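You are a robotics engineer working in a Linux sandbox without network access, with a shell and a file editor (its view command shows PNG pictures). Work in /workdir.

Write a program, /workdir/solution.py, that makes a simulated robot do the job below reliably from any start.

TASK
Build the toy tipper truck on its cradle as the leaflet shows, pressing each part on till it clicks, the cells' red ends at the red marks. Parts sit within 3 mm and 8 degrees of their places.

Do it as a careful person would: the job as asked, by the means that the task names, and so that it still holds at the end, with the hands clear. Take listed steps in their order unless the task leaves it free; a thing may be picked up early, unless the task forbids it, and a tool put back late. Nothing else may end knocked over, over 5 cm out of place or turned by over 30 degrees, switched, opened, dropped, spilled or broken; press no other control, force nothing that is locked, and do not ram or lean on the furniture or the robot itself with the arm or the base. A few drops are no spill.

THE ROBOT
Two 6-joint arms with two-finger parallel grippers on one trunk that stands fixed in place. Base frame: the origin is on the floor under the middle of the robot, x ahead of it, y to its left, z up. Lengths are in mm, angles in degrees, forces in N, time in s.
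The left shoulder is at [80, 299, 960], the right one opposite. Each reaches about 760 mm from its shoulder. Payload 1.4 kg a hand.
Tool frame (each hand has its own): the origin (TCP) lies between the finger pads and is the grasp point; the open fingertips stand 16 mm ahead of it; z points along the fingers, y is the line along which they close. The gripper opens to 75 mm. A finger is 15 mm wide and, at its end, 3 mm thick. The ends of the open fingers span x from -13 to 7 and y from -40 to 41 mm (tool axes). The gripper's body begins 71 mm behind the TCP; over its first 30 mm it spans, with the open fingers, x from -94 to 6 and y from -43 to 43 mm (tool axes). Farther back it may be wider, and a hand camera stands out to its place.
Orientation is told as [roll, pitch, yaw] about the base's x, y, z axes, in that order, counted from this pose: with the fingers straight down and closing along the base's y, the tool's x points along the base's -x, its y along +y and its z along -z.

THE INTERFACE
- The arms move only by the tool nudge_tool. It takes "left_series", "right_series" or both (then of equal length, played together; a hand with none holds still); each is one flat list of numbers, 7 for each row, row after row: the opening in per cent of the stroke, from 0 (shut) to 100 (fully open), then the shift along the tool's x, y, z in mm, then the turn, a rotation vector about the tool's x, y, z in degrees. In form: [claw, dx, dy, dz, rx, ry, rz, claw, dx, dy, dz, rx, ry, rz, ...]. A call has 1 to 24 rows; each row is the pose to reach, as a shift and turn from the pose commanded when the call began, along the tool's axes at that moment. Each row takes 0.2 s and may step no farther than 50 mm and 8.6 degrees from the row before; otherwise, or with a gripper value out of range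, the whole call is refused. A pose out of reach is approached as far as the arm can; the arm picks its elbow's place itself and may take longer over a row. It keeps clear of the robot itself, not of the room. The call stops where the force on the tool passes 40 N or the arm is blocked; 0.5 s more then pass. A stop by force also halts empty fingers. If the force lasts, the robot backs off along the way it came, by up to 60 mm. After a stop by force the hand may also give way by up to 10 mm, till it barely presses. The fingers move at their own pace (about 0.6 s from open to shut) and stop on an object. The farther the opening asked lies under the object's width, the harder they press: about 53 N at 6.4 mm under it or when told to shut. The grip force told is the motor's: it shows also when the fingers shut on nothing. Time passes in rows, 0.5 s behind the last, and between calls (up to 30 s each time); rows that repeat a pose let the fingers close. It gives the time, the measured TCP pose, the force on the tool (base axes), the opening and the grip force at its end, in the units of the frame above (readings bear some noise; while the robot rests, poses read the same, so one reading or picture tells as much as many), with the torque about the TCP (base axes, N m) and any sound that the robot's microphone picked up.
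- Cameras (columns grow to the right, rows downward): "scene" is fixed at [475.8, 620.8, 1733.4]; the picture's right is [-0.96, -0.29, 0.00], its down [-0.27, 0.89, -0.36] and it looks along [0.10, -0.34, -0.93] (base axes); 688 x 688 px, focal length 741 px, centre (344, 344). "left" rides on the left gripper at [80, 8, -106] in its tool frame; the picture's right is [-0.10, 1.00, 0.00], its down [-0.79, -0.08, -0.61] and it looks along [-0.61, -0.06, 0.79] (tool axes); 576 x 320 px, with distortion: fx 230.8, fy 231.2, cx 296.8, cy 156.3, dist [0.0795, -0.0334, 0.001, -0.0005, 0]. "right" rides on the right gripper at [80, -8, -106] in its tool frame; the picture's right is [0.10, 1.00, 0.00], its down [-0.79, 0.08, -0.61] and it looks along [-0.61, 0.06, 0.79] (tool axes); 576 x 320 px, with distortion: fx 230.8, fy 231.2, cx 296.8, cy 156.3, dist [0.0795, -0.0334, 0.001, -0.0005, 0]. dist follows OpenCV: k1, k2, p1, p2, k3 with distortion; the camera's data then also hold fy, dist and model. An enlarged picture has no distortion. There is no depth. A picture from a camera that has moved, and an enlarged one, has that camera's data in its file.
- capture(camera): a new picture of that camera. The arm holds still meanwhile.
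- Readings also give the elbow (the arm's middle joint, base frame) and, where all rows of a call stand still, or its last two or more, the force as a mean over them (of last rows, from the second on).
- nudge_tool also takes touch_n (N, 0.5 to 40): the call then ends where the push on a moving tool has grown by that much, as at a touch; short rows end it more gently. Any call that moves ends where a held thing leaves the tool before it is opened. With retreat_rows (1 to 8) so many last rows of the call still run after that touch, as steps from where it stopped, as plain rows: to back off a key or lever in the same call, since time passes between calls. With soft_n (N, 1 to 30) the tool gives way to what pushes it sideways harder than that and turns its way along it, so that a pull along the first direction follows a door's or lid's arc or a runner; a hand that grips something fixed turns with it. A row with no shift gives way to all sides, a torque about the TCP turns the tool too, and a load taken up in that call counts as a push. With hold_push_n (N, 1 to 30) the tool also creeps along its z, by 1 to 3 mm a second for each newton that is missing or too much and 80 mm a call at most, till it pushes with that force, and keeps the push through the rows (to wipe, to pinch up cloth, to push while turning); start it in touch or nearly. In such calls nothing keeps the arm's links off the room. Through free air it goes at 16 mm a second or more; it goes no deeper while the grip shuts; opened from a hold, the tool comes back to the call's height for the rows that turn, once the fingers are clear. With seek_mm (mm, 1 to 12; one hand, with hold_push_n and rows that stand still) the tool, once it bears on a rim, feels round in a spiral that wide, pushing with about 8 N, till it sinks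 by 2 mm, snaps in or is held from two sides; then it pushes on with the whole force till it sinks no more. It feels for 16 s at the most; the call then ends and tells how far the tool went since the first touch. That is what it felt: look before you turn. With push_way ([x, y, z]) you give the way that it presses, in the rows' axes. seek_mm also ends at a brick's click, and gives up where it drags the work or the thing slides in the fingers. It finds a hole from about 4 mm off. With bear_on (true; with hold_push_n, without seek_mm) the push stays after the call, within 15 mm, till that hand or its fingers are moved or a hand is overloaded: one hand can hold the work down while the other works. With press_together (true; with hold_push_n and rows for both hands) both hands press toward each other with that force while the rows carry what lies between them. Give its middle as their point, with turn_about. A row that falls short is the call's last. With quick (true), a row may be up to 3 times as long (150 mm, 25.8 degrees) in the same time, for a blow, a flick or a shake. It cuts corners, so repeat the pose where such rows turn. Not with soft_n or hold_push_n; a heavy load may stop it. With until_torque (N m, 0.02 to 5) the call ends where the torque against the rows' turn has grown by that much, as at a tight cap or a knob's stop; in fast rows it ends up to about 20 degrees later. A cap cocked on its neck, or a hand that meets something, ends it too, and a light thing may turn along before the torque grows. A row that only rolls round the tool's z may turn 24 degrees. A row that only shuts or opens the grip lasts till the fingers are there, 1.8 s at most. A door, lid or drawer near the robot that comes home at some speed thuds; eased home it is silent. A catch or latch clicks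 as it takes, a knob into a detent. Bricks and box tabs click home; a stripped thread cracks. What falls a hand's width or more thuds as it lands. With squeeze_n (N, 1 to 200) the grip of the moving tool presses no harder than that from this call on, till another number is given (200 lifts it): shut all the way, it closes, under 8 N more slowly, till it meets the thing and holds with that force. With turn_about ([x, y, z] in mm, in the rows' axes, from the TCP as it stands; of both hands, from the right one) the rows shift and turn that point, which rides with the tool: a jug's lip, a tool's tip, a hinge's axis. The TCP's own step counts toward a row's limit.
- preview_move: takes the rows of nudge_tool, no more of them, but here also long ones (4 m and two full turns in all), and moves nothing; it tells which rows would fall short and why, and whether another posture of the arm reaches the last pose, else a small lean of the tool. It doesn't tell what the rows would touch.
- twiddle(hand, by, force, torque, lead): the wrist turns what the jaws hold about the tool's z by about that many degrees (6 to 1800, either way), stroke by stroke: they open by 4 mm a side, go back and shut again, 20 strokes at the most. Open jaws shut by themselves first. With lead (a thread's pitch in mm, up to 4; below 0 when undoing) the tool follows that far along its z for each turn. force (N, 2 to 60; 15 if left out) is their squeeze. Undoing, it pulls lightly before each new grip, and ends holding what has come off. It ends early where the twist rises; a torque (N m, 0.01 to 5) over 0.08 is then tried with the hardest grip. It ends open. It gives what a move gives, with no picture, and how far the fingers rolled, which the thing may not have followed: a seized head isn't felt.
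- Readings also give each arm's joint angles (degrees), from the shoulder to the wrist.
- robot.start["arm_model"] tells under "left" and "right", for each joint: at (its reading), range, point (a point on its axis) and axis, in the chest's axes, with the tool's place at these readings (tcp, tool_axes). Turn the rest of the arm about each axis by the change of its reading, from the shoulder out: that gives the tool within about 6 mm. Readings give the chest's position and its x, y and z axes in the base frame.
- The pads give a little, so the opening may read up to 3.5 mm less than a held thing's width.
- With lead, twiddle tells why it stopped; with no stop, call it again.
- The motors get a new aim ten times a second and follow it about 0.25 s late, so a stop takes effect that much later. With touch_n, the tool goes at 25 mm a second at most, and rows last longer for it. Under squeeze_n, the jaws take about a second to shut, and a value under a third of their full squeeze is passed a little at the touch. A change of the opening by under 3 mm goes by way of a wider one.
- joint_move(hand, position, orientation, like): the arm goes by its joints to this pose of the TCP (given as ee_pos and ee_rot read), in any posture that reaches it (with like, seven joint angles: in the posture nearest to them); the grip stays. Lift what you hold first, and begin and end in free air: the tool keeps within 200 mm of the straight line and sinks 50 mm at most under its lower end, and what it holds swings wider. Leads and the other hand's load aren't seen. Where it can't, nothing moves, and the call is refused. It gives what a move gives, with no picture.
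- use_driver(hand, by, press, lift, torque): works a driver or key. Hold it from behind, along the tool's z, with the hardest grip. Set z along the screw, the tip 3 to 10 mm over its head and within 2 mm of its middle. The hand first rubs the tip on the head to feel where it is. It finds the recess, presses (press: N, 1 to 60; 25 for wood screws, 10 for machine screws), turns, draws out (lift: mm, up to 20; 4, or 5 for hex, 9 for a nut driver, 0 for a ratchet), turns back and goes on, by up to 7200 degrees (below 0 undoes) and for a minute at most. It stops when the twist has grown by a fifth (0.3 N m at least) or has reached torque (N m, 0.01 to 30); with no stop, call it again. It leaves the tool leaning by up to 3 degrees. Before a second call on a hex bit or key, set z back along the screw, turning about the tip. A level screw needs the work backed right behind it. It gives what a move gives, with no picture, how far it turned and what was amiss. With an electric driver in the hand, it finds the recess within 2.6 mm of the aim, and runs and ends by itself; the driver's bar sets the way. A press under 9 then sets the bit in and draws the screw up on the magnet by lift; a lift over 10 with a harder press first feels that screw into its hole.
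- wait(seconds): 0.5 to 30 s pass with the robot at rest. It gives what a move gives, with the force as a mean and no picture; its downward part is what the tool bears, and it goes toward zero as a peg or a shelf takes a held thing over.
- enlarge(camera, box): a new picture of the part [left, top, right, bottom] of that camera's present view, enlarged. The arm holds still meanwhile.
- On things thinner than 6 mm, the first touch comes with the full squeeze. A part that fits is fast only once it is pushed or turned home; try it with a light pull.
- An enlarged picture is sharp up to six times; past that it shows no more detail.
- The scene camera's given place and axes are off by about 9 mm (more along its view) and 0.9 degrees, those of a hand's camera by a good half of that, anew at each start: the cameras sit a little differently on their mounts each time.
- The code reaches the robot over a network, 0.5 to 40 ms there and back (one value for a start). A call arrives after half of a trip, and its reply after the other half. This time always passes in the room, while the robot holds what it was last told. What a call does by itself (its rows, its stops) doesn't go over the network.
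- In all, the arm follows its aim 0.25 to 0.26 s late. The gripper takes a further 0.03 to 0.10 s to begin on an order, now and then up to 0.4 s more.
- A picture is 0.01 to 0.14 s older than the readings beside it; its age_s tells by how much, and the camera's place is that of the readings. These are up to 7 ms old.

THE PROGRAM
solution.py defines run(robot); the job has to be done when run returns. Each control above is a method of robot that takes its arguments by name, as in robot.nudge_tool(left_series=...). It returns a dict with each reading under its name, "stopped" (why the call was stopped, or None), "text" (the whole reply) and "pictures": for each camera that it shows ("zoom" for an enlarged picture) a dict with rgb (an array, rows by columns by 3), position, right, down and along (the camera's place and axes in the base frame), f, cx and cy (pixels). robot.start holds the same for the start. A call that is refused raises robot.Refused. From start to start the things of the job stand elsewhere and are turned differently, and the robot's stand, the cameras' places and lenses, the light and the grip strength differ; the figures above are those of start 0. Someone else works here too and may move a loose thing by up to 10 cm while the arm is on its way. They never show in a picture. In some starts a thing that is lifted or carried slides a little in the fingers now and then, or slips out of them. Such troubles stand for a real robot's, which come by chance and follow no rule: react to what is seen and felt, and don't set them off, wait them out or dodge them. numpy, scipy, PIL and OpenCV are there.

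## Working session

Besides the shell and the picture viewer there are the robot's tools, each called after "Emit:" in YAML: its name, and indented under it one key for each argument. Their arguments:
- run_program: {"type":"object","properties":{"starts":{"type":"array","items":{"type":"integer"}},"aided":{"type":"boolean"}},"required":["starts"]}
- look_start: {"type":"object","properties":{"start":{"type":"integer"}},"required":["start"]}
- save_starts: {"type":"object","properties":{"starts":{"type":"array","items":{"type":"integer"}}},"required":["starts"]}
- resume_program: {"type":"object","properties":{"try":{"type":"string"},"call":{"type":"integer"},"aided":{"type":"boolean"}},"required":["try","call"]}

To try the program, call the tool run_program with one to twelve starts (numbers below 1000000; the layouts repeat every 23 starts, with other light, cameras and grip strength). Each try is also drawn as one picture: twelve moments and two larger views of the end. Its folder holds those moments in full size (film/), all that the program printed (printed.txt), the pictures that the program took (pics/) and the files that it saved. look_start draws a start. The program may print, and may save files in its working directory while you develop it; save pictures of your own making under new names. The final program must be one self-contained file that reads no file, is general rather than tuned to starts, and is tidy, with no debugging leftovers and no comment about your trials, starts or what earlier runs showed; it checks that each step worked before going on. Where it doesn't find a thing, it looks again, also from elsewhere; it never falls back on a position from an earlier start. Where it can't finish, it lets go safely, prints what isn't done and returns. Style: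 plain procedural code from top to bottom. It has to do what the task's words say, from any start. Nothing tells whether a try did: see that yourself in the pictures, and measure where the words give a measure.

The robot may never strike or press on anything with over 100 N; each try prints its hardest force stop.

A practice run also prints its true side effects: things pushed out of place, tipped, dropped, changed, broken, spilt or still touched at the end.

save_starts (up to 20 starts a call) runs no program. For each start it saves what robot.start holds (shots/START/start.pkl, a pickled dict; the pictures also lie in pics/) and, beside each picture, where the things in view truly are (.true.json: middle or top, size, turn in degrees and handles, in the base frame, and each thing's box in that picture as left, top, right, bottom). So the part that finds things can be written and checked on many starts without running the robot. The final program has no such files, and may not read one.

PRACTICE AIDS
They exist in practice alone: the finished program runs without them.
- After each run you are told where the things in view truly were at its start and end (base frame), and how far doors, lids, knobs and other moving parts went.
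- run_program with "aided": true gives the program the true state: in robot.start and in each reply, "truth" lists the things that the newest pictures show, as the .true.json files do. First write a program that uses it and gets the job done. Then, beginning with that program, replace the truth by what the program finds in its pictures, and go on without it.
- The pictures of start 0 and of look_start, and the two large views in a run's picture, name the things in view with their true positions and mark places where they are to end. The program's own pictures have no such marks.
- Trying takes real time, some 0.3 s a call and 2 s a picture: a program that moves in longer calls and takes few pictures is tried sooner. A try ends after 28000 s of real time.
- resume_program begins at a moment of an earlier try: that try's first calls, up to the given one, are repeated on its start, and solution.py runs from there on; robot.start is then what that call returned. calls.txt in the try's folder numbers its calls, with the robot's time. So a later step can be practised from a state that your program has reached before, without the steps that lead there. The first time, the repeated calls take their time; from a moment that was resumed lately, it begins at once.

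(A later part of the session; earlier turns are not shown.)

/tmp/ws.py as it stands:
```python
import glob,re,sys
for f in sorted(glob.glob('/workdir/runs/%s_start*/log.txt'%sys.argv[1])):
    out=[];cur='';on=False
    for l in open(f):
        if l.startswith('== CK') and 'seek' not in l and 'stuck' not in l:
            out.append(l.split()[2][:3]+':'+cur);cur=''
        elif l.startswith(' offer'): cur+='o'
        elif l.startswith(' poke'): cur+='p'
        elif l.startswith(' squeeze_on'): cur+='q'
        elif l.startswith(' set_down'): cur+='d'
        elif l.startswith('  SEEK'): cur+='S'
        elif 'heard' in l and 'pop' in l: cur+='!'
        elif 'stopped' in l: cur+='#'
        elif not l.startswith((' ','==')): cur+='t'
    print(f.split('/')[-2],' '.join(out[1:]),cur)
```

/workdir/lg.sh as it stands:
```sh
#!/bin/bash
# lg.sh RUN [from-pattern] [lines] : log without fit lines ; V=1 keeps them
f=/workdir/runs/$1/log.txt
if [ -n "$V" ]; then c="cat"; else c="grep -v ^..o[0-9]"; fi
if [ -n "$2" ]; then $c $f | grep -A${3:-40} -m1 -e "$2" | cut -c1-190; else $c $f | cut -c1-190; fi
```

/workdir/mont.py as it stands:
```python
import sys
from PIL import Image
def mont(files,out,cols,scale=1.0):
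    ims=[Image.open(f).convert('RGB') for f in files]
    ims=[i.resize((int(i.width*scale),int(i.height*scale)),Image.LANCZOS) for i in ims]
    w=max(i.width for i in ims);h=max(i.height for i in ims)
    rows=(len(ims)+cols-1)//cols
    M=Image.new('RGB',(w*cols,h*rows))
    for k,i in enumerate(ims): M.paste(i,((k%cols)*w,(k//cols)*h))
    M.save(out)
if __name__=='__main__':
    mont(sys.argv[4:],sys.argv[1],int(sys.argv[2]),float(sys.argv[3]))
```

Emit:
run_program:
  starts: [96,119,85,92,76,78,80,83,88,91,86,94]
  aided: true

```text
start 96: the program ran to its end; ended at 1601 s after 1011 calls; force stops 0; side effects: none; picture: runs/045_start96/film.png
truly, at the start (base frame, mm): truck chassis middle [536.0, 224.0, 765.0], turned -136.0 degrees; drive gearbox middle [508.0, 350.0, 759.0], turned -58.0 degrees; front axle middle [394.0, 270.0, 755.0], turned -54.0 degrees; truck wheel middle [439.0, 73.0, 776.0], turned -135.0 degrees; truck wheel middle [382.0, 17.0, 776.0], turned -135.0 degrees; truck wheel middle [482.0, 30.0, 776.0], turned -135.0 degrees; truck wheel middle [425.0, -26.0, 776.0], turned -135.0 degrees; pen cell middle [365.0, 169.0, 761.0], turned -135.0 degrees; pen cell middle [393.0, 142.0, 761.0], turned -135.0 degrees; battery cover middle [584.0, 433.0, 758.0], turned -148.0 degrees; truck cab middle [638.0, 330.0, 776.0], turned -133.0 degrees; roof beacon middle [687.0, 364.0, 756.0], turned -105.0 degrees; tipper bed middle [751.0, 303.0, 769.0], turned -145.0 degrees
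truly, at the end (base frame, mm): truck chassis middle [497.0, 202.0, 781.0], turned -98.0 degrees; drive gearbox middle [505.0, 255.0, 779.0], turned -98.0 degrees; front axle middle [489.0, 146.0, 774.0], turned 83.0 degrees; truck wheel middle [502.0, 206.0, 756.0], turned -129.0 degrees; truck wheel middle [382.0, 17.0, 776.0], turned -135.0 degrees; truck wheel middle [420.0, 85.0, 776.0], turned -135.0 degrees; truck wheel middle [425.0, -26.0, 776.0], turned -135.0 degrees; pen cell middle [486.0, 196.0, 781.0], turned -99.0 degrees; pen cell middle [507.0, 193.0, 781.0], turned 82.0 degrees; battery cover middle [496.0, 195.0, 781.0], turned -98.0 degrees; truck cab middle [638.0, 330.0, 776.0], turned -133.0 degrees; roof beacon middle [687.0, 364.0, 756.0], turned -105.0 degrees; tipper bed middle [751.0, 303.0, 769.0], turned -145.0 degrees
[395] wheel: the truck doesn't show as it should
[400] wheel: the truck doesn't show as it should
[405] wheel: the truck doesn't show as it should
[463] wheel: the wheel lies badly in the fingers
[612] wheel: the hand can't reach there
[641] wheel: the hand can't reach there
[686] axle: stopped in row 8 (left hand): the arm was blocked (hand on something outside); the commanded pose is now the measured one
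[695] axle: the axle isn't where it was
[718] axle: stopped in row 8 (left hand): the arm was blocked (hand on something outside); the commanded pose is now the measured one
[731] axle: stopped in row 8 (left hand): the arm was blocked (hand on something outside); the commanded pose is now the measured one
[741] axle: the axle isn't where it was
[763] axle: the axle isn't where it was
[783] axle: the axle isn't where it was
[805] axle: the axle isn't where it was
[826] axle: the axle isn't where it was
[846] axle: the axle isn't where it was
[868] axle: the axle isn't where it was
[889] axle: the axle isn't where it was
[909] axle: the axle isn't where it was
[929] axle: the axle isn't where it was
[964] axle: the fingers didn't close on the axle
[971] axle: the axle isn't where it was
[991] axle: the axle isn't where it was
[1008] the axle can't be fitted
[1011] Not fitted: axle, wheel, wheel, wheel, cab, bed, beacon

start 119: the program ran to its end; ended at 1187 s after 794 calls; force stops 0; side effects: none; picture: runs/045_start119/film.png
truly, at the start (base frame, mm): truck chassis middle [536.0, 224.0, 765.0], turned -136.0 degrees; drive gearbox middle [508.0, 350.0, 759.0], turned -58.0 degrees; front axle middle [394.0, 270.0, 755.0], turned -54.0 degrees; truck wheel middle [439.0, 73.0, 776.0], turned -135.0 degrees; truck wheel middle [382.0, 17.0, 776.0], turned -135.0 degrees; truck wheel middle [482.0, 30.0, 776.0], turned -135.0 degrees; truck wheel middle [425.0, -26.0, 776.0], turned -135.0 degrees; pen cell middle [365.0, 169.0, 761.0], turned -135.0 degrees; pen cell middle [393.0, 142.0, 761.0], turned -135.0 degrees; battery cover middle [584.0, 433.0, 758.0], turned -148.0 degrees; truck cab middle [638.0, 330.0, 776.0], turned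 -133.0 degrees; roof beacon middle [687.0, 364.0, 756.0], turned -105.0 degrees; tipper bed middle [751.0, 303.0, 769.0], turned -145.0 degrees
truly, at the end (base frame, mm): truck chassis middle [598.0, 175.0, 805.0], turned -135.0 degrees; drive gearbox middle [636.0, 213.0, 803.0], turned -136.0 degrees; front axle middle [558.0, 134.0, 798.0], turned 45.0 degrees; truck wheel middle [532.0, 161.0, 798.0], turned -135.0 degrees; truck wheel middle [382.0, 17.0, 776.0], turned -135.0 degrees; truck wheel middle [431.0, 82.0, 776.0], turned -136.0 degrees; truck wheel middle [425.0, -26.0, 776.0], turned -135.0 degrees; pen cell middle [586.0, 177.0, 804.0], turned -135.0 degrees; pen cell middle [601.0, 162.0, 805.0], turned 45.0 degrees; battery cover middle [593.0, 169.0, 805.0], turned -135.0 degrees; truck cab middle [638.0, 330.0, 776.0], turned -133.0 degrees; roof beacon middle [687.0, 364.0, 756.0], turned -105.0 degrees; tipper bed middle [751.0, 303.0, 769.0], turned -145.0 degrees
[397] wheel: the wheel lies badly in the fingers
[778] part cap
[795] Not fitted: wheel, wheel, wheel, cab, bed, beacon

start 85: the program ran to its end; ended at 1268 s after 847 calls; force stops 0; side effects: none; picture: runs/045_start85/film.png
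truly, at the start (base frame, mm): truck chassis middle [553.0, 248.0, 765.0], turned -137.0 degrees; drive gearbox middle [476.0, 342.0, 759.0], turned -42.0 degrees; front axle middle [400.0, 283.0, 755.0], turned -50.0 degrees; truck wheel middle [439.0, 73.0, 776.0], turned -135.0 degrees; truck wheel middle [382.0, 17.0, 776.0], turned -135.0 degrees; truck wheel middle [482.0, 30.0, 776.0], turned -135.0 degrees; truck wheel middle [425.0, -26.0, 776.0], turned -135.0 degrees; pen cell middle [365.0, 169.0, 761.0], turned -135.0 degrees; pen cell middle [393.0, 142.0, 761.0], turned -135.0 degrees; battery cover middle [639.0, 440.0, 758.0], turned -149.0 degrees; truck cab middle [678.0, 366.0, 776.0], turned -129.0 degrees; roof beacon middle [723.0, 422.0, 756.0], turned -117.0 degrees; tipper bed middle [780.0, 334.0, 769.0], turned -136.0 degrees
truly, at the end (base frame, mm): truck chassis middle [600.0, 175.0, 805.0], turned -135.0 degrees; front axle middle [559.0, 135.0, 798.0], turned 45.0 degrees; truck wheel middle [533.0, 161.0, 798.0], turned -135.0 degrees; truck wheel middle [619.0, 247.0, 798.0], turned -135.0 degrees; truck wheel middle [672.0, 195.0, 798.0], turned -135.0 degrees; truck wheel middle [586.0, 108.0, 798.0], turned -135.0 degrees; pen cell middle [587.0, 177.0, 805.0], turned -136.0 degrees; pen cell middle [602.0, 162.0, 805.0], turned 45.0 degrees; battery cover middle [594.0, 170.0, 805.0], turned -135.0 degrees; truck cab middle [556.0, 131.0, 834.0], turned -135.0 degrees; roof beacon middle [559.0, 134.0, 865.0], turned -139.0 degrees; tipper bed middle [623.0, 198.0, 837.0], turned -135.0 degrees
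[730] the truck doesn't sit in its cradle
[831] the truck doesn't sit in its cradle
[847] The truck is built.

start 92: the program ran to its end; ended at 1308 s after 857 calls; force stops 0; side effects: none; picture: runs/045_start92/film.png
truly, at the start (base frame, mm): truck chassis middle [546.0, 263.0, 765.0], turned -135.0 degrees; drive gearbox middle [512.0, 330.0, 759.0], turned -40.0 degrees; front axle middle [423.0, 254.0, 755.0], turned -51.0 degrees; truck wheel middle [439.0, 73.0, 776.0], turned -135.0 degrees; truck wheel middle [382.0, 17.0, 776.0], turned -135.0 degrees; truck wheel middle [482.0, 30.0, 776.0], turned -135.0 degrees; truck wheel middle [425.0, -26.0, 776.0], turned -135.0 degrees; pen cell middle [365.0, 169.0, 761.0], turned -135.0 degrees; pen cell middle [393.0, 142.0, 761.0], turned -135.0 degrees; battery cover middle [600.0, 417.0, 758.0], turned -133.0 degrees; truck cab middle [681.0, 368.0, 776.0], turned -128.0 degrees; roof beacon middle [770.0, 439.0, 756.0], turned -136.0 degrees; tipper bed middle [786.0, 354.0, 769.0], turned -135.0 degrees
truly, at the end (base frame, mm): truck chassis middle [599.0, 175.0, 805.0], turned -136.0 degrees; drive gearbox middle [637.0, 212.0, 803.0], turned -136.0 degrees; front axle middle [558.0, 135.0, 798.0], turned 44.0 degrees; truck wheel middle [532.0, 162.0, 798.0], turned -136.0 degrees; truck wheel middle [619.0, 247.0, 798.0], turned -136.0 degrees; truck wheel middle [671.0, 193.0, 798.0], turned -136.0 degrees; truck wheel middle [598.0, 111.0, 770.0], turned -134.0 degrees; pen cell middle [585.0, 177.0, 805.0], turned -137.0 degrees; pen cell middle [601.0, 162.0, 804.0], turned 45.0 degrees; battery cover middle [593.0, 169.0, 805.0], turned -136.0 degrees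; truck cab middle [681.0, 368.0, 776.0], turned -128.0 degrees; roof beacon middle [770.0, 439.0, 756.0], turned -136.0 degrees; tipper bed middle [786.0, 354.0, 769.0], turned -135.0 degrees
[493] wheel: the wheel left the fingers
[526] wheel: the fingers didn't close on the wheel
[533] wheel: the wheel isn't where it was
[566] wheel: the fingers didn't close on the wheel
[573] wheel: the wheel isn't where it was
[605] wheel: the fingers didn't close on the wheel
[612] wheel: the wheel isn't where it was
[645] wheel: the fingers didn't close on the wheel
[652] wheel: the wheel isn't where it was
[685] wheel: the fingers didn't close on the wheel
[692] wheel: the wheel isn't where it was
[725] wheel: the fingers didn't close on the wheel
[732] wheel: the wheel isn't where it was
[765] wheel: the fingers didn't close on the wheel
[772] wheel: the wheel isn't where it was
[806] wheel: the fingers didn't close on the wheel
[813] wheel: the wheel isn't where it was
[846] wheel: the fingers didn't close on the wheel
[853] wheel: the wheel isn't where it was
[854] the wheel can't be found
[857] Not fitted: wheel, cab, bed, beacon

start 76: the program ran to its end; ended at 987 s after 702 calls; force stops 0; side effects: none; picture: runs/045_start76/film.png
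truly, at the start (base frame, mm): truck chassis middle [536.0, 241.0, 765.0], turned -124.0 degrees; drive gearbox middle [516.0, 361.0, 759.0], turned -44.0 degrees; front axle middle [391.0, 256.0, 755.0], turned -57.0 degrees; truck wheel middle [439.0, 73.0, 776.0], turned -135.0 degrees; truck wheel middle [382.0, 17.0, 776.0], turned -135.0 degrees; truck wheel middle [482.0, 30.0, 776.0], turned -135.0 degrees; truck wheel middle [425.0, -26.0, 776.0], turned -135.0 degrees; pen cell middle [365.0, 169.0, 761.0], turned -135.0 degrees; pen cell middle [384.0, 133.0, 761.0], turned -135.0 degrees; battery cover middle [602.0, 432.0, 758.0], turned -159.0 degrees; truck cab middle [692.0, 377.0, 776.0], turned -142.0 degrees; roof beacon middle [739.0, 453.0, 756.0], turned -157.0 degrees; tipper bed middle [745.0, 309.0, 769.0], turned -134.0 degrees
truly, at the end (base frame, mm): truck chassis middle [599.0, 175.0, 805.0], turned -135.0 degrees; drive gearbox middle [637.0, 213.0, 803.0], turned -135.0 degrees; front axle middle [559.0, 134.0, 798.0], turned 45.0 degrees; truck wheel middle [533.0, 161.0, 798.0], turned -135.0 degrees; truck wheel middle [619.0, 247.0, 798.0], turned -135.0 degrees; truck wheel middle [671.0, 194.0, 798.0], turned -135.0 degrees; truck wheel middle [585.0, 108.0, 798.0], turned -135.0 degrees; pen cell middle [586.0, 177.0, 805.0], turned -136.0 degrees; pen cell middle [601.0, 162.0, 804.0], turned 46.0 degrees; battery cover middle [594.0, 169.0, 805.0], turned -135.0 degrees; truck cab middle [555.0, 131.0, 834.0], turned -135.0 degrees; roof beacon middle [558.0, 134.0, 865.0], turned 178.0 degrees; tipper bed middle [622.0, 198.0, 837.0], turned -135.0 degrees
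[330] FORCED ASKEW [-1.8 -4.2  1. ]
[542] FORCED ASKEW [-1.6 -5.   3.1]
[594] bed: the bed left the fingers
[702] The truck is built.

start 78: the program ran to its end; ended at 1097 s after 741 calls; force stops 0; side effects: none; picture: runs/045_start78/film.png
truly, at the start (base frame, mm): truck chassis middle [527.0, 223.0, 765.0], turned -137.0 degrees; drive gearbox middle [537.0, 350.0, 759.0], turned -53.0 degrees; front axle middle [466.0, 267.0, 755.0], turned -64.0 degrees; truck wheel middle [439.0, 73.0, 776.0], turned -135.0 degrees; truck wheel middle [382.0, 17.0, 776.0], turned -135.0 degrees; truck wheel middle [482.0, 30.0, 776.0], turned -135.0 degrees; truck wheel middle [425.0, -26.0, 776.0], turned -135.0 degrees; pen cell middle [365.0, 169.0, 761.0], turned -135.0 degrees; pen cell middle [393.0, 142.0, 761.0], turned -135.0 degrees; battery cover middle [586.0, 426.0, 758.0], turned -115.0 degrees; truck cab middle [689.0, 367.0, 776.0], turned -136.0 degrees; roof beacon middle [728.0, 463.0, 756.0], turned -125.0 degrees; tipper bed middle [793.0, 332.0, 769.0], turned -122.0 degrees
truly, at the end (base frame, mm): truck chassis middle [599.0, 175.0, 805.0], turned -136.0 degrees; drive gearbox middle [637.0, 212.0, 803.0], turned -135.0 degrees; front axle middle [558.0, 135.0, 798.0], turned 45.0 degrees; truck wheel middle [532.0, 161.0, 798.0], turned -135.0 degrees; truck wheel middle [619.0, 247.0, 798.0], turned -135.0 degrees; truck wheel middle [671.0, 194.0, 798.0], turned -135.0 degrees; truck wheel middle [585.0, 109.0, 798.0], turned -135.0 degrees; pen cell middle [586.0, 178.0, 804.0], turned -135.0 degrees; pen cell middle [601.0, 162.0, 804.0], turned 45.0 degrees; battery cover middle [594.0, 170.0, 805.0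], turned -135.0 degrees; truck cab middle [555.0, 131.0, 834.0], turned -135.0 degrees; roof beacon middle [558.0, 134.0, 865.0], turned -151.0 degrees; tipper bed middle [623.0, 198.0, 837.0], turned -135.0 degrees
[182] gearbox: the gearbox left the fingers
[467] FORCE FAILED the hand can't reach there
[615] bed: the bed was moved
[633] bed: the bed left the fingers
[733] FORCED ASKEW [-4.6  5.9 -0.3]
[741] The truck is built.

start 80: the program ran to its end; ended at 1181 s after 806 calls; force stops 0; side effects: none; picture: runs/045_start80/film.png
truly, at the start (base frame, mm): truck chassis middle [559.0, 249.0, 765.0], turned -137.0 degrees; drive gearbox middle [529.0, 358.0, 759.0], turned -68.0 degrees; front axle middle [452.0, 274.0, 755.0], turned -62.0 degrees; truck wheel middle [439.0, 73.0, 776.0], turned -135.0 degrees; truck wheel middle [382.0, 17.0, 776.0], turned -135.0 degrees; truck wheel middle [482.0, 30.0, 776.0], turned -135.0 degrees; truck wheel middle [425.0, -26.0, 776.0], turned -135.0 degrees; pen cell middle [365.0, 169.0, 761.0], turned -135.0 degrees; pen cell middle [393.0, 142.0, 761.0], turned -135.0 degrees; battery cover middle [635.0, 415.0, 758.0], turned -110.0 degrees; truck cab middle [686.0, 348.0, 776.0], turned -127.0 degrees; roof beacon middle [757.0, 440.0, 756.0], turned -139.0 degrees; tipper bed middle [763.0, 315.0, 769.0], turned -132.0 degrees
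truly, at the end (base frame, mm): truck chassis middle [599.0, 175.0, 805.0], turned -135.0 degrees; drive gearbox middle [636.0, 213.0, 803.0], turned -135.0 degrees; front axle middle [558.0, 134.0, 798.0], turned 45.0 degrees; truck wheel middle [532.0, 161.0, 798.0], turned -135.0 degrees; truck wheel middle [618.0, 247.0, 798.0], turned -135.0 degrees; truck wheel middle [671.0, 194.0, 798.0], turned -135.0 degrees; truck wheel middle [585.0, 108.0, 798.0], turned -135.0 degrees; pen cell middle [586.0, 177.0, 804.0], turned -135.0 degrees; pen cell middle [601.0, 162.0, 805.0], turned 46.0 degrees; battery cover middle [593.0, 169.0, 805.0], turned -135.0 degrees; truck cab middle [555.0, 131.0, 834.0], turned -135.0 degrees; roof beacon middle [558.0, 134.0, 865.0], turned -161.0 degrees; tipper bed middle [622.0, 198.0, 837.0], turned -135.0 degrees
[101] axle: the axle left the fingers
[154] FORCED ASKEW [ 0.7  7.1 -2.6]
[569] FORCED ASKEW [-0.7 -4.8  0.3]
[727] beacon: the hand can't reach there
[806] The truck is built.

start 83: the program ran to its end; ended at 1159 s after 780 calls; force stops 0; side effects: none; picture: runs/045_start83/film.png
truly, at the start (base frame, mm): truck chassis middle [542.0, -219.0, 765.0], turned 175.0 degrees; drive gearbox middle [576.0, -101.0, 759.0], turned -104.0 degrees; front axle middle [481.0, -110.0, 755.0], turned -80.0 degrees; truck wheel middle [362.0, -259.0, 776.0], turned -180.0 degrees; truck wheel middle [282.0, -259.0, 776.0], turned 180.0 degrees; truck wheel middle [362.0, -319.0, 776.0], turned 180.0 degrees; truck wheel middle [282.0, -319.0, 776.0], turned 180.0 degrees; pen cell middle [378.0, -139.0, 761.0], turned -180.0 degrees; pen cell middle [378.0, -177.0, 761.0], turned 180.0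 degrees; battery cover middle [699.0, -120.0, 758.0], turned -170.0 degrees; truck cab middle [705.0, -230.0, 776.0], turned -174.0 degrees; roof beacon middle [773.0, -174.0, 756.0], turned 168.0 degrees; tipper bed middle [752.0, -322.0, 769.0], turned 180.0 degrees; truck leaflet middle [560.0, -476.0, 881.0], turned -180.0 degrees; toy motor middle [385.0, -625.0, 792.0], turned -80.0 degrees; toy motor middle [390.0, -628.0, 775.0], turned -39.0 degrees
truly, at the end (base frame, mm): truck chassis middle [547.0, -300.0, 805.0], turned 179.0 degrees; drive gearbox middle [600.0, -300.0, 803.0], turned 179.0 degrees; front axle middle [490.0, -299.0, 798.0], turned 179.0 degrees; truck wheel middle [490.0, -262.0, 798.0], turned 179.0 degrees; truck wheel middle [612.0, -263.0, 798.0], turned 179.0 degrees; truck wheel middle [489.0, -336.0, 798.0], turned 179.0 degrees; pen cell middle [539.0, -289.0, 804.0], turned 179.0 degrees; battery cover middle [539.0, -300.0, 805.0], turned 179.0 degrees; truck cab middle [484.0, -299.0, 834.0], turned 179.0 degrees; roof beacon middle [489.0, -299.0, 865.0], turned 129.0 degrees; tipper bed middle [580.0, -300.0, 837.0], turned 179.0 degrees; toy motor middle [385.0, -625.0, 792.0], turned -80.0 degrees; toy motor middle [390.0, -628.0, 775.0], turned -39.0 degrees; toy motor middle [326.0, -705.0, 758.0], turned -50.0 degrees; toy motor middle [384.0, -655.0, 770.0], turned -13.0 degrees; toy motor middle [367.0, -658.0, 758.0], turned 32.0 degrees
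[248] cell: the cell isn't where it was
[615] bed: the bed isn't where it was
[710] beacon: the fingers didn't close on the beacon
[780] The truck is built.

start 88: the program ran to its end; ended at 1019 s after 692 calls; force stops 0; side effects: none; picture: runs/045_start88/film.png
truly, at the start (base frame, mm): truck chassis middle [530.0, 224.0, 765.0], turned -133.0 degrees; drive gearbox middle [491.0, 321.0, 759.0], turned -62.0 degrees; front axle middle [432.0, 239.0, 755.0], turned -71.0 degrees; truck wheel middle [439.0, 73.0, 776.0], turned -135.0 degrees; truck wheel middle [382.0, 17.0, 776.0], turned -135.0 degrees; truck wheel middle [482.0, 30.0, 776.0], turned -135.0 degrees; truck wheel middle [425.0, -26.0, 776.0], turned -135.0 degrees; pen cell middle [365.0, 169.0, 761.0], turned -135.0 degrees; pen cell middle [393.0, 142.0, 761.0], turned -135.0 degrees; battery cover middle [590.0, 446.0, 758.0], turned -121.0 degrees; truck cab middle [658.0, 346.0, 776.0], turned -144.0 degrees; roof beacon middle [750.0, 463.0, 756.0], turned -145.0 degrees; tipper bed middle [742.0, 298.0, 769.0], turned -135.0 degrees
truly, at the end (base frame, mm): truck chassis middle [598.0, 175.0, 805.0], turned -135.0 degrees; drive gearbox middle [636.0, 212.0, 803.0], turned -135.0 degrees; front axle middle [558.0, 134.0, 798.0], turned 45.0 degrees; truck wheel middle [532.0, 161.0, 798.0], turned -135.0 degrees; truck wheel middle [618.0, 247.0, 798.0], turned -135.0 degrees; truck wheel middle [671.0, 194.0, 798.0], turned -135.0 degrees; truck wheel middle [584.0, 108.0, 798.0], turned -135.0 degrees; pen cell middle [585.0, 177.0, 805.0], turned -136.0 degrees; pen cell middle [601.0, 162.0, 804.0], turned 45.0 degrees; battery cover middle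 [593.0, 169.0, 805.0], turned -135.0 degrees; truck cab middle [554.0, 131.0, 834.0], turned -135.0 degrees; roof beacon middle [557.0, 134.0, 865.0], turned -165.0 degrees; tipper bed middle [622.0, 198.0, 837.0], turned -135.0 degrees
[692] The truck is built.

start 91: the program ran to its end; ended at 1581 s after 1037 calls; force stops 0; side effects: none; picture: runs/045_start91/film.png
truly, at the start (base frame, mm): truck chassis middle [523.0, 221.0, 765.0], turned -143.0 degrees; drive gearbox middle [531.0, 360.0, 759.0], turned -53.0 degrees; front axle middle [462.0, 288.0, 755.0], turned -66.0 degrees; truck wheel middle [439.0, 73.0, 776.0], turned -135.0 degrees; truck wheel middle [382.0, 17.0, 776.0], turned -135.0 degrees; truck wheel middle [482.0, 30.0, 776.0], turned -135.0 degrees; truck wheel middle [425.0, -26.0, 776.0], turned -135.0 degrees; pen cell middle [365.0, 169.0, 761.0], turned -135.0 degrees; pen cell middle [393.0, 142.0, 761.0], turned -135.0 degrees; battery cover middle [607.0, 410.0, 758.0], turned -123.0 degrees; truck cab middle [670.0, 340.0, 776.0], turned -131.0 degrees; roof beacon middle [737.0, 310.0, 756.0], turned -161.0 degrees; tipper bed middle [795.0, 379.0, 769.0], turned -135.0 degrees
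truly, at the end (base frame, mm): truck chassis middle [596.0, 171.0, 808.0], turned -135.0 degrees; drive gearbox middle [634.0, 209.0, 804.0], turned -135.0 degrees; front axle middle [555.0, 131.0, 803.0], turned 45.0 degrees; truck wheel middle [529.0, 157.0, 803.0], turned -135.0 degrees; truck wheel middle [615.0, 243.0, 799.0], turned -135.0 degrees; truck wheel middle [668.0, 191.0, 799.0], turned -135.0 degrees; truck wheel middle [582.0, 104.0, 803.0], turned -135.0 degrees; pen cell middle [583.0, 173.0, 808.0], turned -136.0 degrees; pen cell middle [598.0, 158.0, 808.0], turned 45.0 degrees; battery cover middle [591.0, 166.0, 809.0], turned -135.0 degrees; truck cab middle [553.0, 128.0, 839.0], turned -135.0 degrees; roof beacon middle [734.0, 308.0, 756.0], turned -159.0 degrees; tipper bed middle [620.0, 195.0, 839.0], turned -135.0 degrees
[179] gearbox: the gearbox lies badly in the fingers
[722] the truck doesn't sit in its cradle
[825] the truck doesn't sit in its cradle
[924] the truck doesn't sit in its cradle
[1024] the truck doesn't sit in its cradle
[1037] Not fitted: beacon

start 86: the program ran to its end; ended at 991 s after 671 calls; force stops 0; side effects: none; picture: runs/045_start86/film.png
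truly, at the start (base frame, mm): truck chassis middle [534.0, 254.0, 765.0], turned -132.0 degrees; drive gearbox middle [518.0, 372.0, 759.0], turned -59.0 degrees; front axle middle [456.0, 312.0, 755.0], turned -52.0 degrees; truck wheel middle [439.0, 73.0, 776.0], turned -135.0 degrees; truck wheel middle [382.0, 17.0, 776.0], turned -135.0 degrees; truck wheel middle [482.0, 30.0, 776.0], turned -135.0 degrees; truck wheel middle [425.0, -26.0, 776.0], turned -135.0 degrees; pen cell middle [365.0, 169.0, 761.0], turned -135.0 degrees; pen cell middle [393.0, 142.0, 761.0], turned -135.0 degrees; battery cover middle [624.0, 442.0, 758.0], turned -161.0 degrees; truck cab middle [671.0, 361.0, 776.0], turned -131.0 degrees; roof beacon middle [743.0, 401.0, 756.0], turned -120.0 degrees; tipper bed middle [779.0, 342.0, 769.0], turned -133.0 degrees
truly, at the end (base frame, mm): truck chassis middle [599.0, 175.0, 805.0], turned -135.0 degrees; drive gearbox middle [636.0, 213.0, 803.0], turned -134.0 degrees; front axle middle [558.0, 134.0, 798.0], turned 46.0 degrees; truck wheel middle [532.0, 160.0, 798.0], turned -134.0 degrees; truck wheel middle [618.0, 247.0, 798.0], turned -134.0 degrees; truck wheel middle [671.0, 195.0, 798.0], turned -134.0 degrees; truck wheel middle [585.0, 108.0, 798.0], turned -134.0 degrees; pen cell middle [585.0, 177.0, 805.0], turned -135.0 degrees; pen cell middle [601.0, 162.0, 805.0], turned 46.0 degrees; battery cover middle [593.0, 169.0, 805.0], turned -134.0 degrees; truck cab middle [555.0, 130.0, 834.0], turned -134.0 degrees; roof beacon middle [558.0, 134.0, 865.0], turned -140.0 degrees; tipper bed middle [622.0, 198.0, 837.0], turned -134.0 degrees
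[671] The truck is built.

start 94: the program ran to its end; ended at 944 s after 665 calls; force stops 0; side effects: none; picture: runs/045_start94/film.png
truly, at the start (base frame, mm): truck chassis middle [528.0, 233.0, 765.0], turned -138.0 degrees; drive gearbox middle [488.0, 343.0, 759.0], turned -34.0 degrees; front axle middle [428.0, 238.0, 755.0], turned -48.0 degrees; truck wheel middle [439.0, 73.0, 776.0], turned -135.0 degrees; truck wheel middle [382.0, 17.0, 776.0], turned -135.0 degrees; truck wheel middle [482.0, 30.0, 776.0], turned -135.0 degrees; truck wheel middle [425.0, -26.0, 776.0], turned -135.0 degrees; pen cell middle [365.0, 169.0, 761.0], turned -135.0 degrees; pen cell middle [393.0, 142.0, 761.0], turned -135.0 degrees; battery cover middle [621.0, 420.0, 758.0], turned -136.0 degrees; truck cab middle [683.0, 355.0, 776.0], turned -133.0 degrees; roof beacon middle [685.0, 442.0, 756.0], turned -161.0 degrees; tipper bed middle [781.0, 326.0, 769.0], turned -135.0 degrees
truly, at the end (base frame, mm): truck chassis middle [599.0, 175.0, 805.0], turned -135.0 degrees; drive gearbox middle [637.0, 212.0, 803.0], turned -135.0 degrees; front axle middle [558.0, 135.0, 798.0], turned 45.0 degrees; truck wheel middle [532.0, 161.0, 798.0], turned -135.0 degrees; truck wheel middle [619.0, 247.0, 798.0], turned -135.0 degrees; truck wheel middle [671.0, 194.0, 798.0], turned -135.0 degrees; truck wheel middle [584.0, 108.0, 798.0], turned -135.0 degrees; pen cell middle [586.0, 177.0, 804.0], turned -135.0 degrees; pen cell middle [601.0, 162.0, 805.0], turned 45.0 degrees; battery cover middle [593.0, 169.0, 805.0], turned -135.0 degrees; truck cab middle [555.0, 131.0, 834.0], turned -136.0 degrees; roof beacon middle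 [558.0, 134.0, 865.0], turned 174.0 degrees; tipper bed middle [622.0, 198.0, 837.0], turned -135.0 degrees
[619] the bed isn't where it was
[665] The truck is built.
```

```bash
cd /workdir; cp -r src /tmp/src_045; python3 /tmp/ws.py 045; for s in 85 91 94 76 78 80; do echo "--- $s"; grep -n "pose_askew\|FORCE" runs/045_start$s/log.txt | grep -B2 -A3 "ASKEW\|FORCE" | cut -c1-150 | head -40; done
```

```text
045_start119 cha:o axl:o gea:dop cel:o cel:do cov:o whe:o whe:tooooooo#do tdt
045_start76 cha:o axl:op gea:do cel:o cel:do cov:o whe:to whe:o whe:o whe:o cab:o bed:td#tSo bea:o t
045_start78 cha:o axl:op gea:d#tSo cel:o cel:do cov:o whe:o whe:o whe:to whe:o cab:o bed:ttSo bea:o tt
045_start80 cha:o axl:#tSo gea:to cel:o cel:do cov:do whe:o whe:o whe:o whe:o cab:tdo bed:do bea:to t
045_start83 cha:o axl:opp gea:o cel:o cel:tSdo cov:o whe:o whe:o whe:o whe:o cab:o bed:tSdo bea:to t
045_start85 cha:o axl:op gea:do cel:o cel:o cov:o whe:o whe:o!q whe:o whe:o cab:o bed:do bea:o ttt
045_start86 cha:o axl:o gea:do cel:o cel:do cov:o whe:o whe:o whe:o whe:o cab:o bed:do bea:o t
045_start88 cha:o axl:op gea:do cel:o cel:do cov:o whe:o whe:oq whe:o whe:o cab:o bed:do bea:o t
045_start91 cha:o axl:op gea:dtop cel:o cel:do cov:o whe:o whe:oq whe:o whe:o cab:o bed:do ttttt
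045_start92 cha:o axl:o gea:do cel:o cel:do cov:o whe:o whe:o whe:o whe:o#tSttSttSttSttSttSttSttSttStt tt
045_start94 cha:o axl:op gea:do cel:o cel:do cov:o whe:o whe:o whe:o whe:o cab:o bed:do bea:to t
045_start96 cha:o axl:op gea:dop cel:o cel:do cov:o whe:o whe:tttd whe:otoooootot!d axl:S##tS####tStStStStStStStStStSttStS tt
--- 85
444: pose_askew[538] no 
486: pose_askew[594] no 
518: pose_askew[634] ASKEW [ 4.  -1.9 47.4 -0.3 -2.7 -1.1] 
532: pose_askew[664] ASKEW [ 4.3 -1.6 47.1 -0.3 -2.6 -0.8] 
546: pose_askew[695] ASKEW [ 3.6 -1.9 47.3 -0.3 -2.6 -1.1] 
556: pose_askew[718] ASKEW [ 3.7 -2.  47.2 -0.3 -2.6 -1.1] 
569: pose_askew[746] ASKEW [ 5.1 -2.  47.3 -0.3 -2.6 -1.2] 
579: pose_askew[771] ASKEW [ 4.5 -1.7 47.3 -0.3 -2.7 -0.7] 
589: pose_askew[796] ASKEW [ 4.  -2.  47.5 -0.3 -2.7 -1.3] 
600: pose_askew[822] ASKEW [ 6.  -2.1 47.6 -0.3 -2.7 -1.2] 
611: pose_askew[845] no 
--- 91
416: pose_askew[532] no 
452: pose_askew[564] no 
500: pose_askew[634] ASKEW [-4.  -3.6 45.5  1.   0.4  0.4] 
514: pose_askew[662] ASKEW [-4.  -3.  45.4  1.   0.5 -0.2] 
525: pose_askew[687] ASKEW [ 2.4 -3.2 48.2  1.  -1.5 -0.6] 
536: pose_askew[712] ASKEW [ 2.3 -3.2 48.2  1.  -1.5 -0.6] 
548: pose_askew[739] ASKEW [-0.3 -3.  47.9  1.  -1.5 -0.6] 
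561: pose_askew[767] ASKEW [ 3.2 -3.2 48.1  1.  -1.5 -0.6] 
572: pose_askew[791] ASKEW [ 1.1 -3.2 48.2  1.  -1.5 -0.6] 
583: pose_askew[815] ASKEW [ 2.7 -3.2 48.2  1.  -1.5 -0.6] 
595: pose_askew[841] ASKEW [ 3.  -3.1 48.2  1.  -1.5 -0.2] 
606: pose_askew[866] ASKEW [-3.9 -3.5 45.1  1.   0.4  0.4] 
617: pose_askew[890] ASKEW [ 3.3 -3.1 48.3  1.  -1.5 -0.1] 
628: pose_askew[914] ASKEW [ 2.4 -3.1 48.1  1.  -1.5 -0.3] 
640: pose_askew[941] ASKEW [ 0.9 -2.9 48.2  1.1 -1.5  0.3] 
651: pose_askew[965] ASKEW [ 2.9 -2.9 48.1  1.  -1.5  0. ] 
662: pose_askew[990] ASKEW [ 3.3 -3.2 48.2  1.  -1.5 -0.4] 
673: pose_askew[1014] ASKEW [ 4.2 -3.1 48.1  1.  -1.5 -0.4] 
--- 94
382: pose_askew[505] no 
416: pose_askew[540] no 
464: pose_askew[610] ASKEW [-4.3 -3.5 46.8  0.2  0.6  0. ] 
470: pose_askew[626] no 
501: pose_askew[663] no 
--- 76
173: pose_askew[229] no 
218: pose_askew[290] no 
248:FORCED ASKEW [-1.8 -4.2  1. ]
251: pose_askew[336] no 
280: pose_askew[370] no 
314: pose_askew[418] no 
345: pose_askew[459] no 
380: pose_askew[504] no 
416:FORCED ASKEW [-1.6 -5.   3.1]
419: pose_askew[548] no 
495: pose_askew[639] no 
531: pose_askew[700] no 
--- 78
298: pose_askew[372] no 
328: pose_askew[410] no 
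364:FORCE FAILED the hand can't reach there
367: pose_askew[475] no 
400: pose_askew[513] no 
436: pose_askew[562] no 
483: pose_askew[601] no 
557: pose_askew[681] no 
591:FORCED ASKEW [-4.6  5.9 -0.3]
594: pose_askew[739] no 
--- 80
56: pose_askew[86] no 
116:FORCED ASKEW [ 0.7  7.1 -2.6]
119: pose_askew[160] ASKEW [ 0.4  9.5 43.7  8.4 -0.4 -0.8] 
130: pose_askew[183] no 
165: pose_askew[225] no 
197: pose_askew[263] no 
--
357: pose_askew[479] no 
388: pose_askew[519] no 
421:FORCED ASKEW [-0.7 -4.8  0.3]
424: pose_askew[575] no 
471: pose_askew[639] no 8s
519: pose_askew[706] no 
```

```bash
cd /workdir; for s in 85 91 94 76 78 80 88 86 83; do echo "--- $s"; grep -B2 "pose_askew" runs/045_start$s/log.txt | grep "genexpr" | awk '{printf "%s %s/%s  ", $1,$4,$6; if(NR%2==0) printf "| "}' | fold -w 200; echo; done; grep -B3 -m1 ASKEW runs/045_start85/log.txt; grep -B3 -m1 ASKEW runs/045_start91/log.txt;  grep -B3 -m1 ASKEW runs/045_start94/log.txt
```

```text
--- 85
o027 0.42/1875  o028 0.44/1914  | o051 0.42/1961  o052 0.43/1967  | o080 0.40/2263  o081 0.42/2267  | o100 0.39/2238  o101 0.40/2244  | o117 0.38/2212  o118 0.39/2217  | o141 0.39/1842  o142 0.42/1843
  | o160 0.37/1864  o161 0.41/1866  | o199 0.37/1956  o200 0.42/1965  | o220 0.38/1964  o221 0.42/1973  | o242 0.40/2016  o243 0.44/2028  | o272 0.40/2027  o273 0.44/2029  | o296 0.45/1873  o297 0.50/
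1878  | o316 0.34/1919  o317 0.47/1986  | o324 0.34/1933  o325 0.48/1956  | o332 0.33/1936  o333 0.47/1997  | o336 0.33/1932  o337 0.47/1997  | o342 0.33/1936  o343 0.48/1966  | o346 0.34/1932  o347 0
.48/1999  | o350 0.33/1933  o351 0.46/2010  | o355 0.32/1934  o356 0.47/1969  | o359 0.45/1932  o360 0.50/1940  | 
--- 91
o025 0.44/1785  o026 0.50/1803  | o048 0.43/1865  o049 0.48/1877  | o091 0.42/2100  o092 0.47/2135  | o111 0.42/2074  o112 0.46/2091  | o133 0.40/2011  o134 0.44/2027  | o151 0.40/1723  o152 0.46/1767
  | o168 0.40/1827  o169 0.46/1858  | o194 0.40/1874  o195 0.45/1888  | o215 0.39/1884  o216 0.45/1928  | o237 0.41/1953  o238 0.47/1979  | o262 0.43/1708  o263 0.50/1756  | o292 0.43/1593  o293 0.55/
1643  | o300 0.43/1594  o301 0.54/1636  | o305 0.28/1626  o306 0.53/1656  | o310 0.28/1626  o311 0.52/1656  | o315 0.29/1627  o316 0.53/1657  | o322 0.24/1646  o323 0.53/1654  | o327 0.28/1628  o328 0
.53/1657  | o332 0.28/1625  o333 0.53/1657  | o337 0.25/1639  o338 0.54/1654  | o342 0.44/1579  o343 0.56/1626  | o347 0.24/1634  o348 0.53/1656  | o352 0.29/1624  o353 0.54/1656  | o357 0.29/1633  o3
58 0.54/1656  | o362 0.25/1635  o363 0.54/1658  | o367 0.24/1628  o368 0.53/1656  | o372 0.25/1633  o373 0.53/1653  | 
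--- 94
o026 0.45/1831  o027 0.51/1877  | o048 0.44/1920  o049 0.48/1929  | o073 0.45/2161  o074 0.48/2172  | o089 0.42/2137  o090 0.45/2168  | o116 0.40/2085  o117 0.44/2115  | o136 0.41/1799  o137 0.45/1816
  | o153 0.41/1855  o154 0.46/1880  | o175 0.41/1918  o176 0.47/1954  | o192 0.40/1910  o193 0.45/1970  | o214 0.40/1969  o215 0.45/2022  | o236 0.41/1746  o237 0.49/1802  | o266 0.43/1630  o267 0.53/
1677  | o270 0.43/1622  o271 0.53/1668  | o290 0.44/1654  o291 0.53/1693  | 
--- 76
o026 0.49/1896  o027 0.50/1914  | o048 0.47/1969  o049 0.48/1972  | o073 0.46/2210  o074 0.47/2215  | o089 0.44/2208  o090 0.46/2206  | o111 0.42/2174  o112 0.43/2184  | o131 0.44/1846  o132 0.45/1871
  | o149 0.44/1893  o150 0.45/1910  | o170 0.45/1926  o171 0.45/1969  | o191 0.44/2039  o192 0.46/2022  | o213 0.45/2072  o214 0.47/2072  | o239 0.43/1949  o240 0.45/1971  | o272 0.52/1767  o273 0.54/
1779  | o293 0.52/1799  o294 0.55/1726  | 
--- 78
o028 0.48/1874  o029 0.51/1892  | o056 0.46/1983  o057 0.49/1997  | o093 0.46/2238  o094 0.47/2243  | o113 0.45/2213  o114 0.48/2204  | o140 0.41/2168  o141 0.43/2162  | o158 0.44/1860  o159 0.47/1863
  | o177 0.44/1921  o178 0.46/1933  | o201 0.41/2004  o202 0.42/2005  | o223 0.43/2004  o224 0.45/2013  | o246 0.41/2076  o247 0.45/2046  | o280 0.39/2029  o281 0.44/2039  | o315 0.38/1831  o316 0.44/
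1863  | o335 0.37/1883  o336 0.45/1873  | 
--- 80
o026 0.48/1754  o027 0.49/1760  | o051 0.16/1855  o052 0.47/1977  | o056 0.46/1776  o057 0.46/1768  | o079 0.45/2055  o080 0.45/2054  | o095 0.45/1970  o096 0.45/1967  | o125 0.44/2013  o126 0.45/2008
  | o149 0.43/1724  o150 0.43/1730  | o171 0.45/1742  o172 0.45/1747  | o195 0.45/1796  o196 0.45/1802  | o216 0.45/1793  o217 0.45/1801  | o239 0.45/1870  o240 0.46/1869  | o268 0.48/1681  o269 0.49/
1692  | o298 0.54/1656  o299 0.55/1659  | o324 0.55/1674  o325 0.55/1645  | 
--- 88
o025 0.44/1866  o026 0.49/1880  | o053 0.44/1990  o054 0.46/2003  | o078 0.42/2297  o079 0.45/2306  | o098 0.41/2268  o099 0.44/2272  | o124 0.40/2209  o125 0.42/2215  | o152 0.43/1895  o153 0.47/1915
  | o176 0.43/1956  o177 0.46/1957  | o203 0.43/2020  o204 0.47/2025  | o226 0.44/2082  o227 0.47/2086  | o248 0.43/2114  o249 0.46/2119  | o272 0.43/2081  o273 0.47/2087  | o304 0.47/1914  o305 0.53/
1926  | o329 0.48/1956  o330 0.54/1960  | 
--- 86
o029 0.44/1796  o030 0.46/1798  | o046 0.44/1879  o047 0.45/1884  | o071 0.42/2154  o072 0.43/2142  | o088 0.42/2149  o089 0.44/2144  | o115 0.39/2121  o116 0.41/2127  | o135 0.41/1789  o136 0.43/1797
  | o154 0.40/1849  o155 0.43/1846  | o179 0.39/1913  o180 0.42/1922  | o202 0.40/1936  o203 0.44/1937  | o224 0.39/2010  o225 0.43/2014  | o249 0.40/1963  o250 0.45/1975  | o284 0.39/1754  o285 0.47/
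1768  | o306 0.39/1762  o307 0.49/1767  | 
--- 83
o025 0.47/1874  o026 0.51/1879  | o051 0.45/1943  o052 0.48/1950  | o073 0.45/2223  o074 0.46/2234  | o089 0.44/2182  o090 0.48/2198  | o118 0.43/2149  o119 0.46/2161  | o142 0.44/1845  o143 0.47/1877
  | o165 0.46/1875  o166 0.48/1881  | o187 0.44/1943  o188 0.48/1922  | o203 0.45/1976  o204 0.47/1997  | o221 0.44/2020  o222 0.47/2007  | o247 0.45/2010  o248 0.50/2009  | o279 0.52/1792  o280 0.60/
1806  | o306 0.53/1828  o307 0.60/1831  | 
== CK beacon1 call 630 clock 903.1 real 1799
  o316 <genexpr> share 0.34 n 1919 d [ 2.   0.6  0.6  0.  -0.  -0.2] 0.7s
  o317 <genexpr> share 0.47 n 1986 d [ 4.5 -2.2  7.2  0.2 -2.2 -1.1] 1.3s
 pose_askew[634] ASKEW [ 4.  -1.9 47.4 -0.3 -2.7 -1.1] 
== CK bed1 call 630 clock 898.2 real 1750
  o292 <genexpr> share 0.43 n 1593 d [-1.  -0.7  1.2  1.2  0.3 -0.8] 1.4s
  o293 <genexpr> share 0.55 n 1643 d [-4.3 -2.6  5.3  1.5  0.7 -0.5] 1.2s
 pose_askew[634] ASKEW [-4.  -3.6 45.5  1.   0.4  0.4] 
== CK bed1 call 606 clock 852.4 real 1683
  o266 <genexpr> share 0.43 n 1630 d [-0.5  0.4  1.   0.8  0.4 -0.7] 0.7s
  o267 <genexpr> share 0.53 n 1677 d [-4.7 -2.4  6.6  1.   0.9 -0.4] 2.0s
 pose_askew[610] ASKEW [-4.3 -3.5 46.8  0.2  0.6  0. ] 
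```

```bash
cd /workdir; python3 mont.py v/a.png 3 0.75 runs/045_start85/o316.jpg runs/045_start85/o317.jpg runs/045_start85/o359.jpg runs/045_start91/o292.jpg runs/045_start91/o293.jpg runs/045_start91/o305.jpg; ./lg.sh 045_start85 "CK bed1" 60
```

```text
== CK bed1 call 590 clock 846.2 real 1687
 pose_askew[594] no 
 choose_grip[595] beacon at [-260.3  -86.9    7.9] h 146 up [0. 0. 1.]: N [-3.  0.  4.] az -0 tilt 52 lie None 
 grasp[610] True width 14.2 in hand [1.5 0.  0.2 0.  0.4 0. ] q [-10.7  68.9  60.2  -4.2  89.1   0.2] 33s
 offer[620] 8 calls aside [0. 0. 0.] miss [-1.   0.3  0.6 -0.1 -0.1  0.1] q [ 19.9  24.2 111.6 -10.   94.3   5.1] 35s
 go_in[621] off [-1.3  2.4  3.7] 
 press[622] F [ 0.   0.  -3.3] off [-0.3  1.9  0.3  0.5  0.3 -0.1] 
 press[623] F [ 0.   0.  -6.6] off [ 0.2  1.6 -0.2  0.6  0.4  0. ] 
 press_home[623] clicked False 
 how_far_out[624] 5.2 
  [625] heard: snap
  TRUE chassis [ 2.5 -1.5 43.  -1. ] 2 [('beacon', '[58.9  0.3 71.1 -4. ]', 2)]
== CK beacon1 call 630 clock 903.1 real 1799
 pose_askew[634] ASKEW [ 4.  -1.9 47.4 -0.3 -2.7 -1.1] 
 grasp[649] True width 57.2 in hand [-0.9 -0.   0.2 -0.   0.3  0. ] q [ 19.2  55.1  59.5  39.1 129.3  54.8] 40s
 go_in[656] off [ 1.6 -2.7  6.2] 
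 press[657] F [ 0.  0. -2.] off [ 1.4 -2.7  5.5 -0.4  0.  -0.1] 
 let_go[660] opening 71 
 lower_to[660] [-30.   0.  68.   0.   0.   0.] 43s
 pose_askew[664] ASKEW [ 4.3 -1.6 47.1 -0.3 -2.6 -0.8] 
 grasp[680] True width 57.0 in hand [ 0.2 -0.   0.1 -0.   0.1  0. ] q [ 20.1  54.3  62.4  35.9 132.5  55.4] 37s
 go_in[687] off [ 1.4 -2.3  5.3] 
 press[688] F [ 0.  0. -2.] off [ 1.1 -2.8  4.8 -0.5  0.  -0.1] 
 let_go[691] opening 71 
 lower_to[691] [-30.   0.  68.   0.   0.   0.] 44s
 pose_askew[695] ASKEW [ 3.6 -1.9 47.3 -0.3 -2.6 -1.1] 
 grasp[704] True width 57.2 in hand [ 0.1 -0.  -0.2 -0.  -0.1  0. ] q [ 19.9  54.3  62.3  35.9 131.8  55.1] 22s
 go_in[710] off [ 0.9 -2.1  5.8] 
 press[711] F [ 0.  0. -2.] off [ 1.1 -2.5  4.9 -0.5  0.4  0.1] 
 let_go[714] opening 71 
 lower_to[714] [-30.   0.  68.   0.   0.   0.] 40s
 pose_askew[718] ASKEW [ 3.7 -2.  47.2 -0.3 -2.6 -1.1] 
 grasp[730] True width 57.4 in hand [-0.7 -0.  -1.1 -0.   0.2  0. ] q [ 19.9  54.9  61.6  36.5 132.3  56. ] 28s
the truck doesn't sit in its cradle
 go_in[738] off [ 1.6 -1.8  5.8] 
 press[739] F [ 0.  0. -2.] off [ 1.5 -2.2  5.1 -0.9 -0.3  0. ] 
 let_go[742] opening 71 
 lower_to[742] [-30.   0.  68.   0.   0.   0.] 38s
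 pose_askew[746] ASKEW [ 5.1 -2.  47.3 -0.3 -2.6 -1.2] 
 grasp[756] True width 57.4 in hand [-1.  -0.   0.2 -0.  -0.7  0. ] q [ 19.   55.4  58.4  40.7 128.   55.5] 24s
 go_in[763] off [ 2.  -2.1  6.4] 
 press[764] F [ 0.  0. -2.] off [ 1.5 -3.2  5.6 -0.3  0.2  0.1] 
 let_go[767] opening 71 
 lower_to[767] [-30.   0.  68.   0.   0.   0.] 42s
 pose_askew[771] ASKEW [ 4.5 -1.7 47.3 -0.3 -2.7 -0.7] 
 grasp[781] True width 57.1 in hand [ 1.4 -0.   0.9 -0.   0.2  0. ] q [ 20.1  54.3  62.2  36.2 132.5  55.7] 27s
 go_in[788] off [ 1.3 -1.6  5.4] 
 press[789] F [ 0.  0. -2.] off [ 1.2 -2.   4.7 -0.6 -0.2 -0.1] 
 let_go[792] opening 71 
 lower_to[792] [-30.   0.  68.   0.   0.   0.] 46s
 pose_askew[796] ASKEW [ 4.  -2.  47.5 -0.3 -2.7 -1.3] 
 grasp[807] True width 57.1 in hand [-0.8 -0.   0.9 -0.   0.1  0. ] q [ 19.9  54.3  62.5  35.5 131.9  54.9] 27s
 go_in[814] off [ 1.8 -2.   5.9] 
 press[815] F [ 0.  0. -2.] off [ 1.5 -2.5  5.1 -0.4  0.1 -0. ] 
 let_go[818] opening 71 
 lower_to[818] [-30.   0.  68.   0.   0.   0.] 43s
 pose_askew[822] ASKEW [ 6.  -2.1 47.6 -0.3 -2.7 -1.2] 
 grasp[831] True width 57.2 in hand [-2.3 -0.  -0.3 -0.  -0.7  0. ] q [ 19.   55.7  58.   41.2 128.1  55.7] 24s
the truck doesn't sit in its cradle
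 go_in[837] off [-3.  -2.1  5.2] 
 press[838] F [ 0.  0. -2.] off [-2.3 -1.9  4.2 -0.8  2.   0.7] 
```

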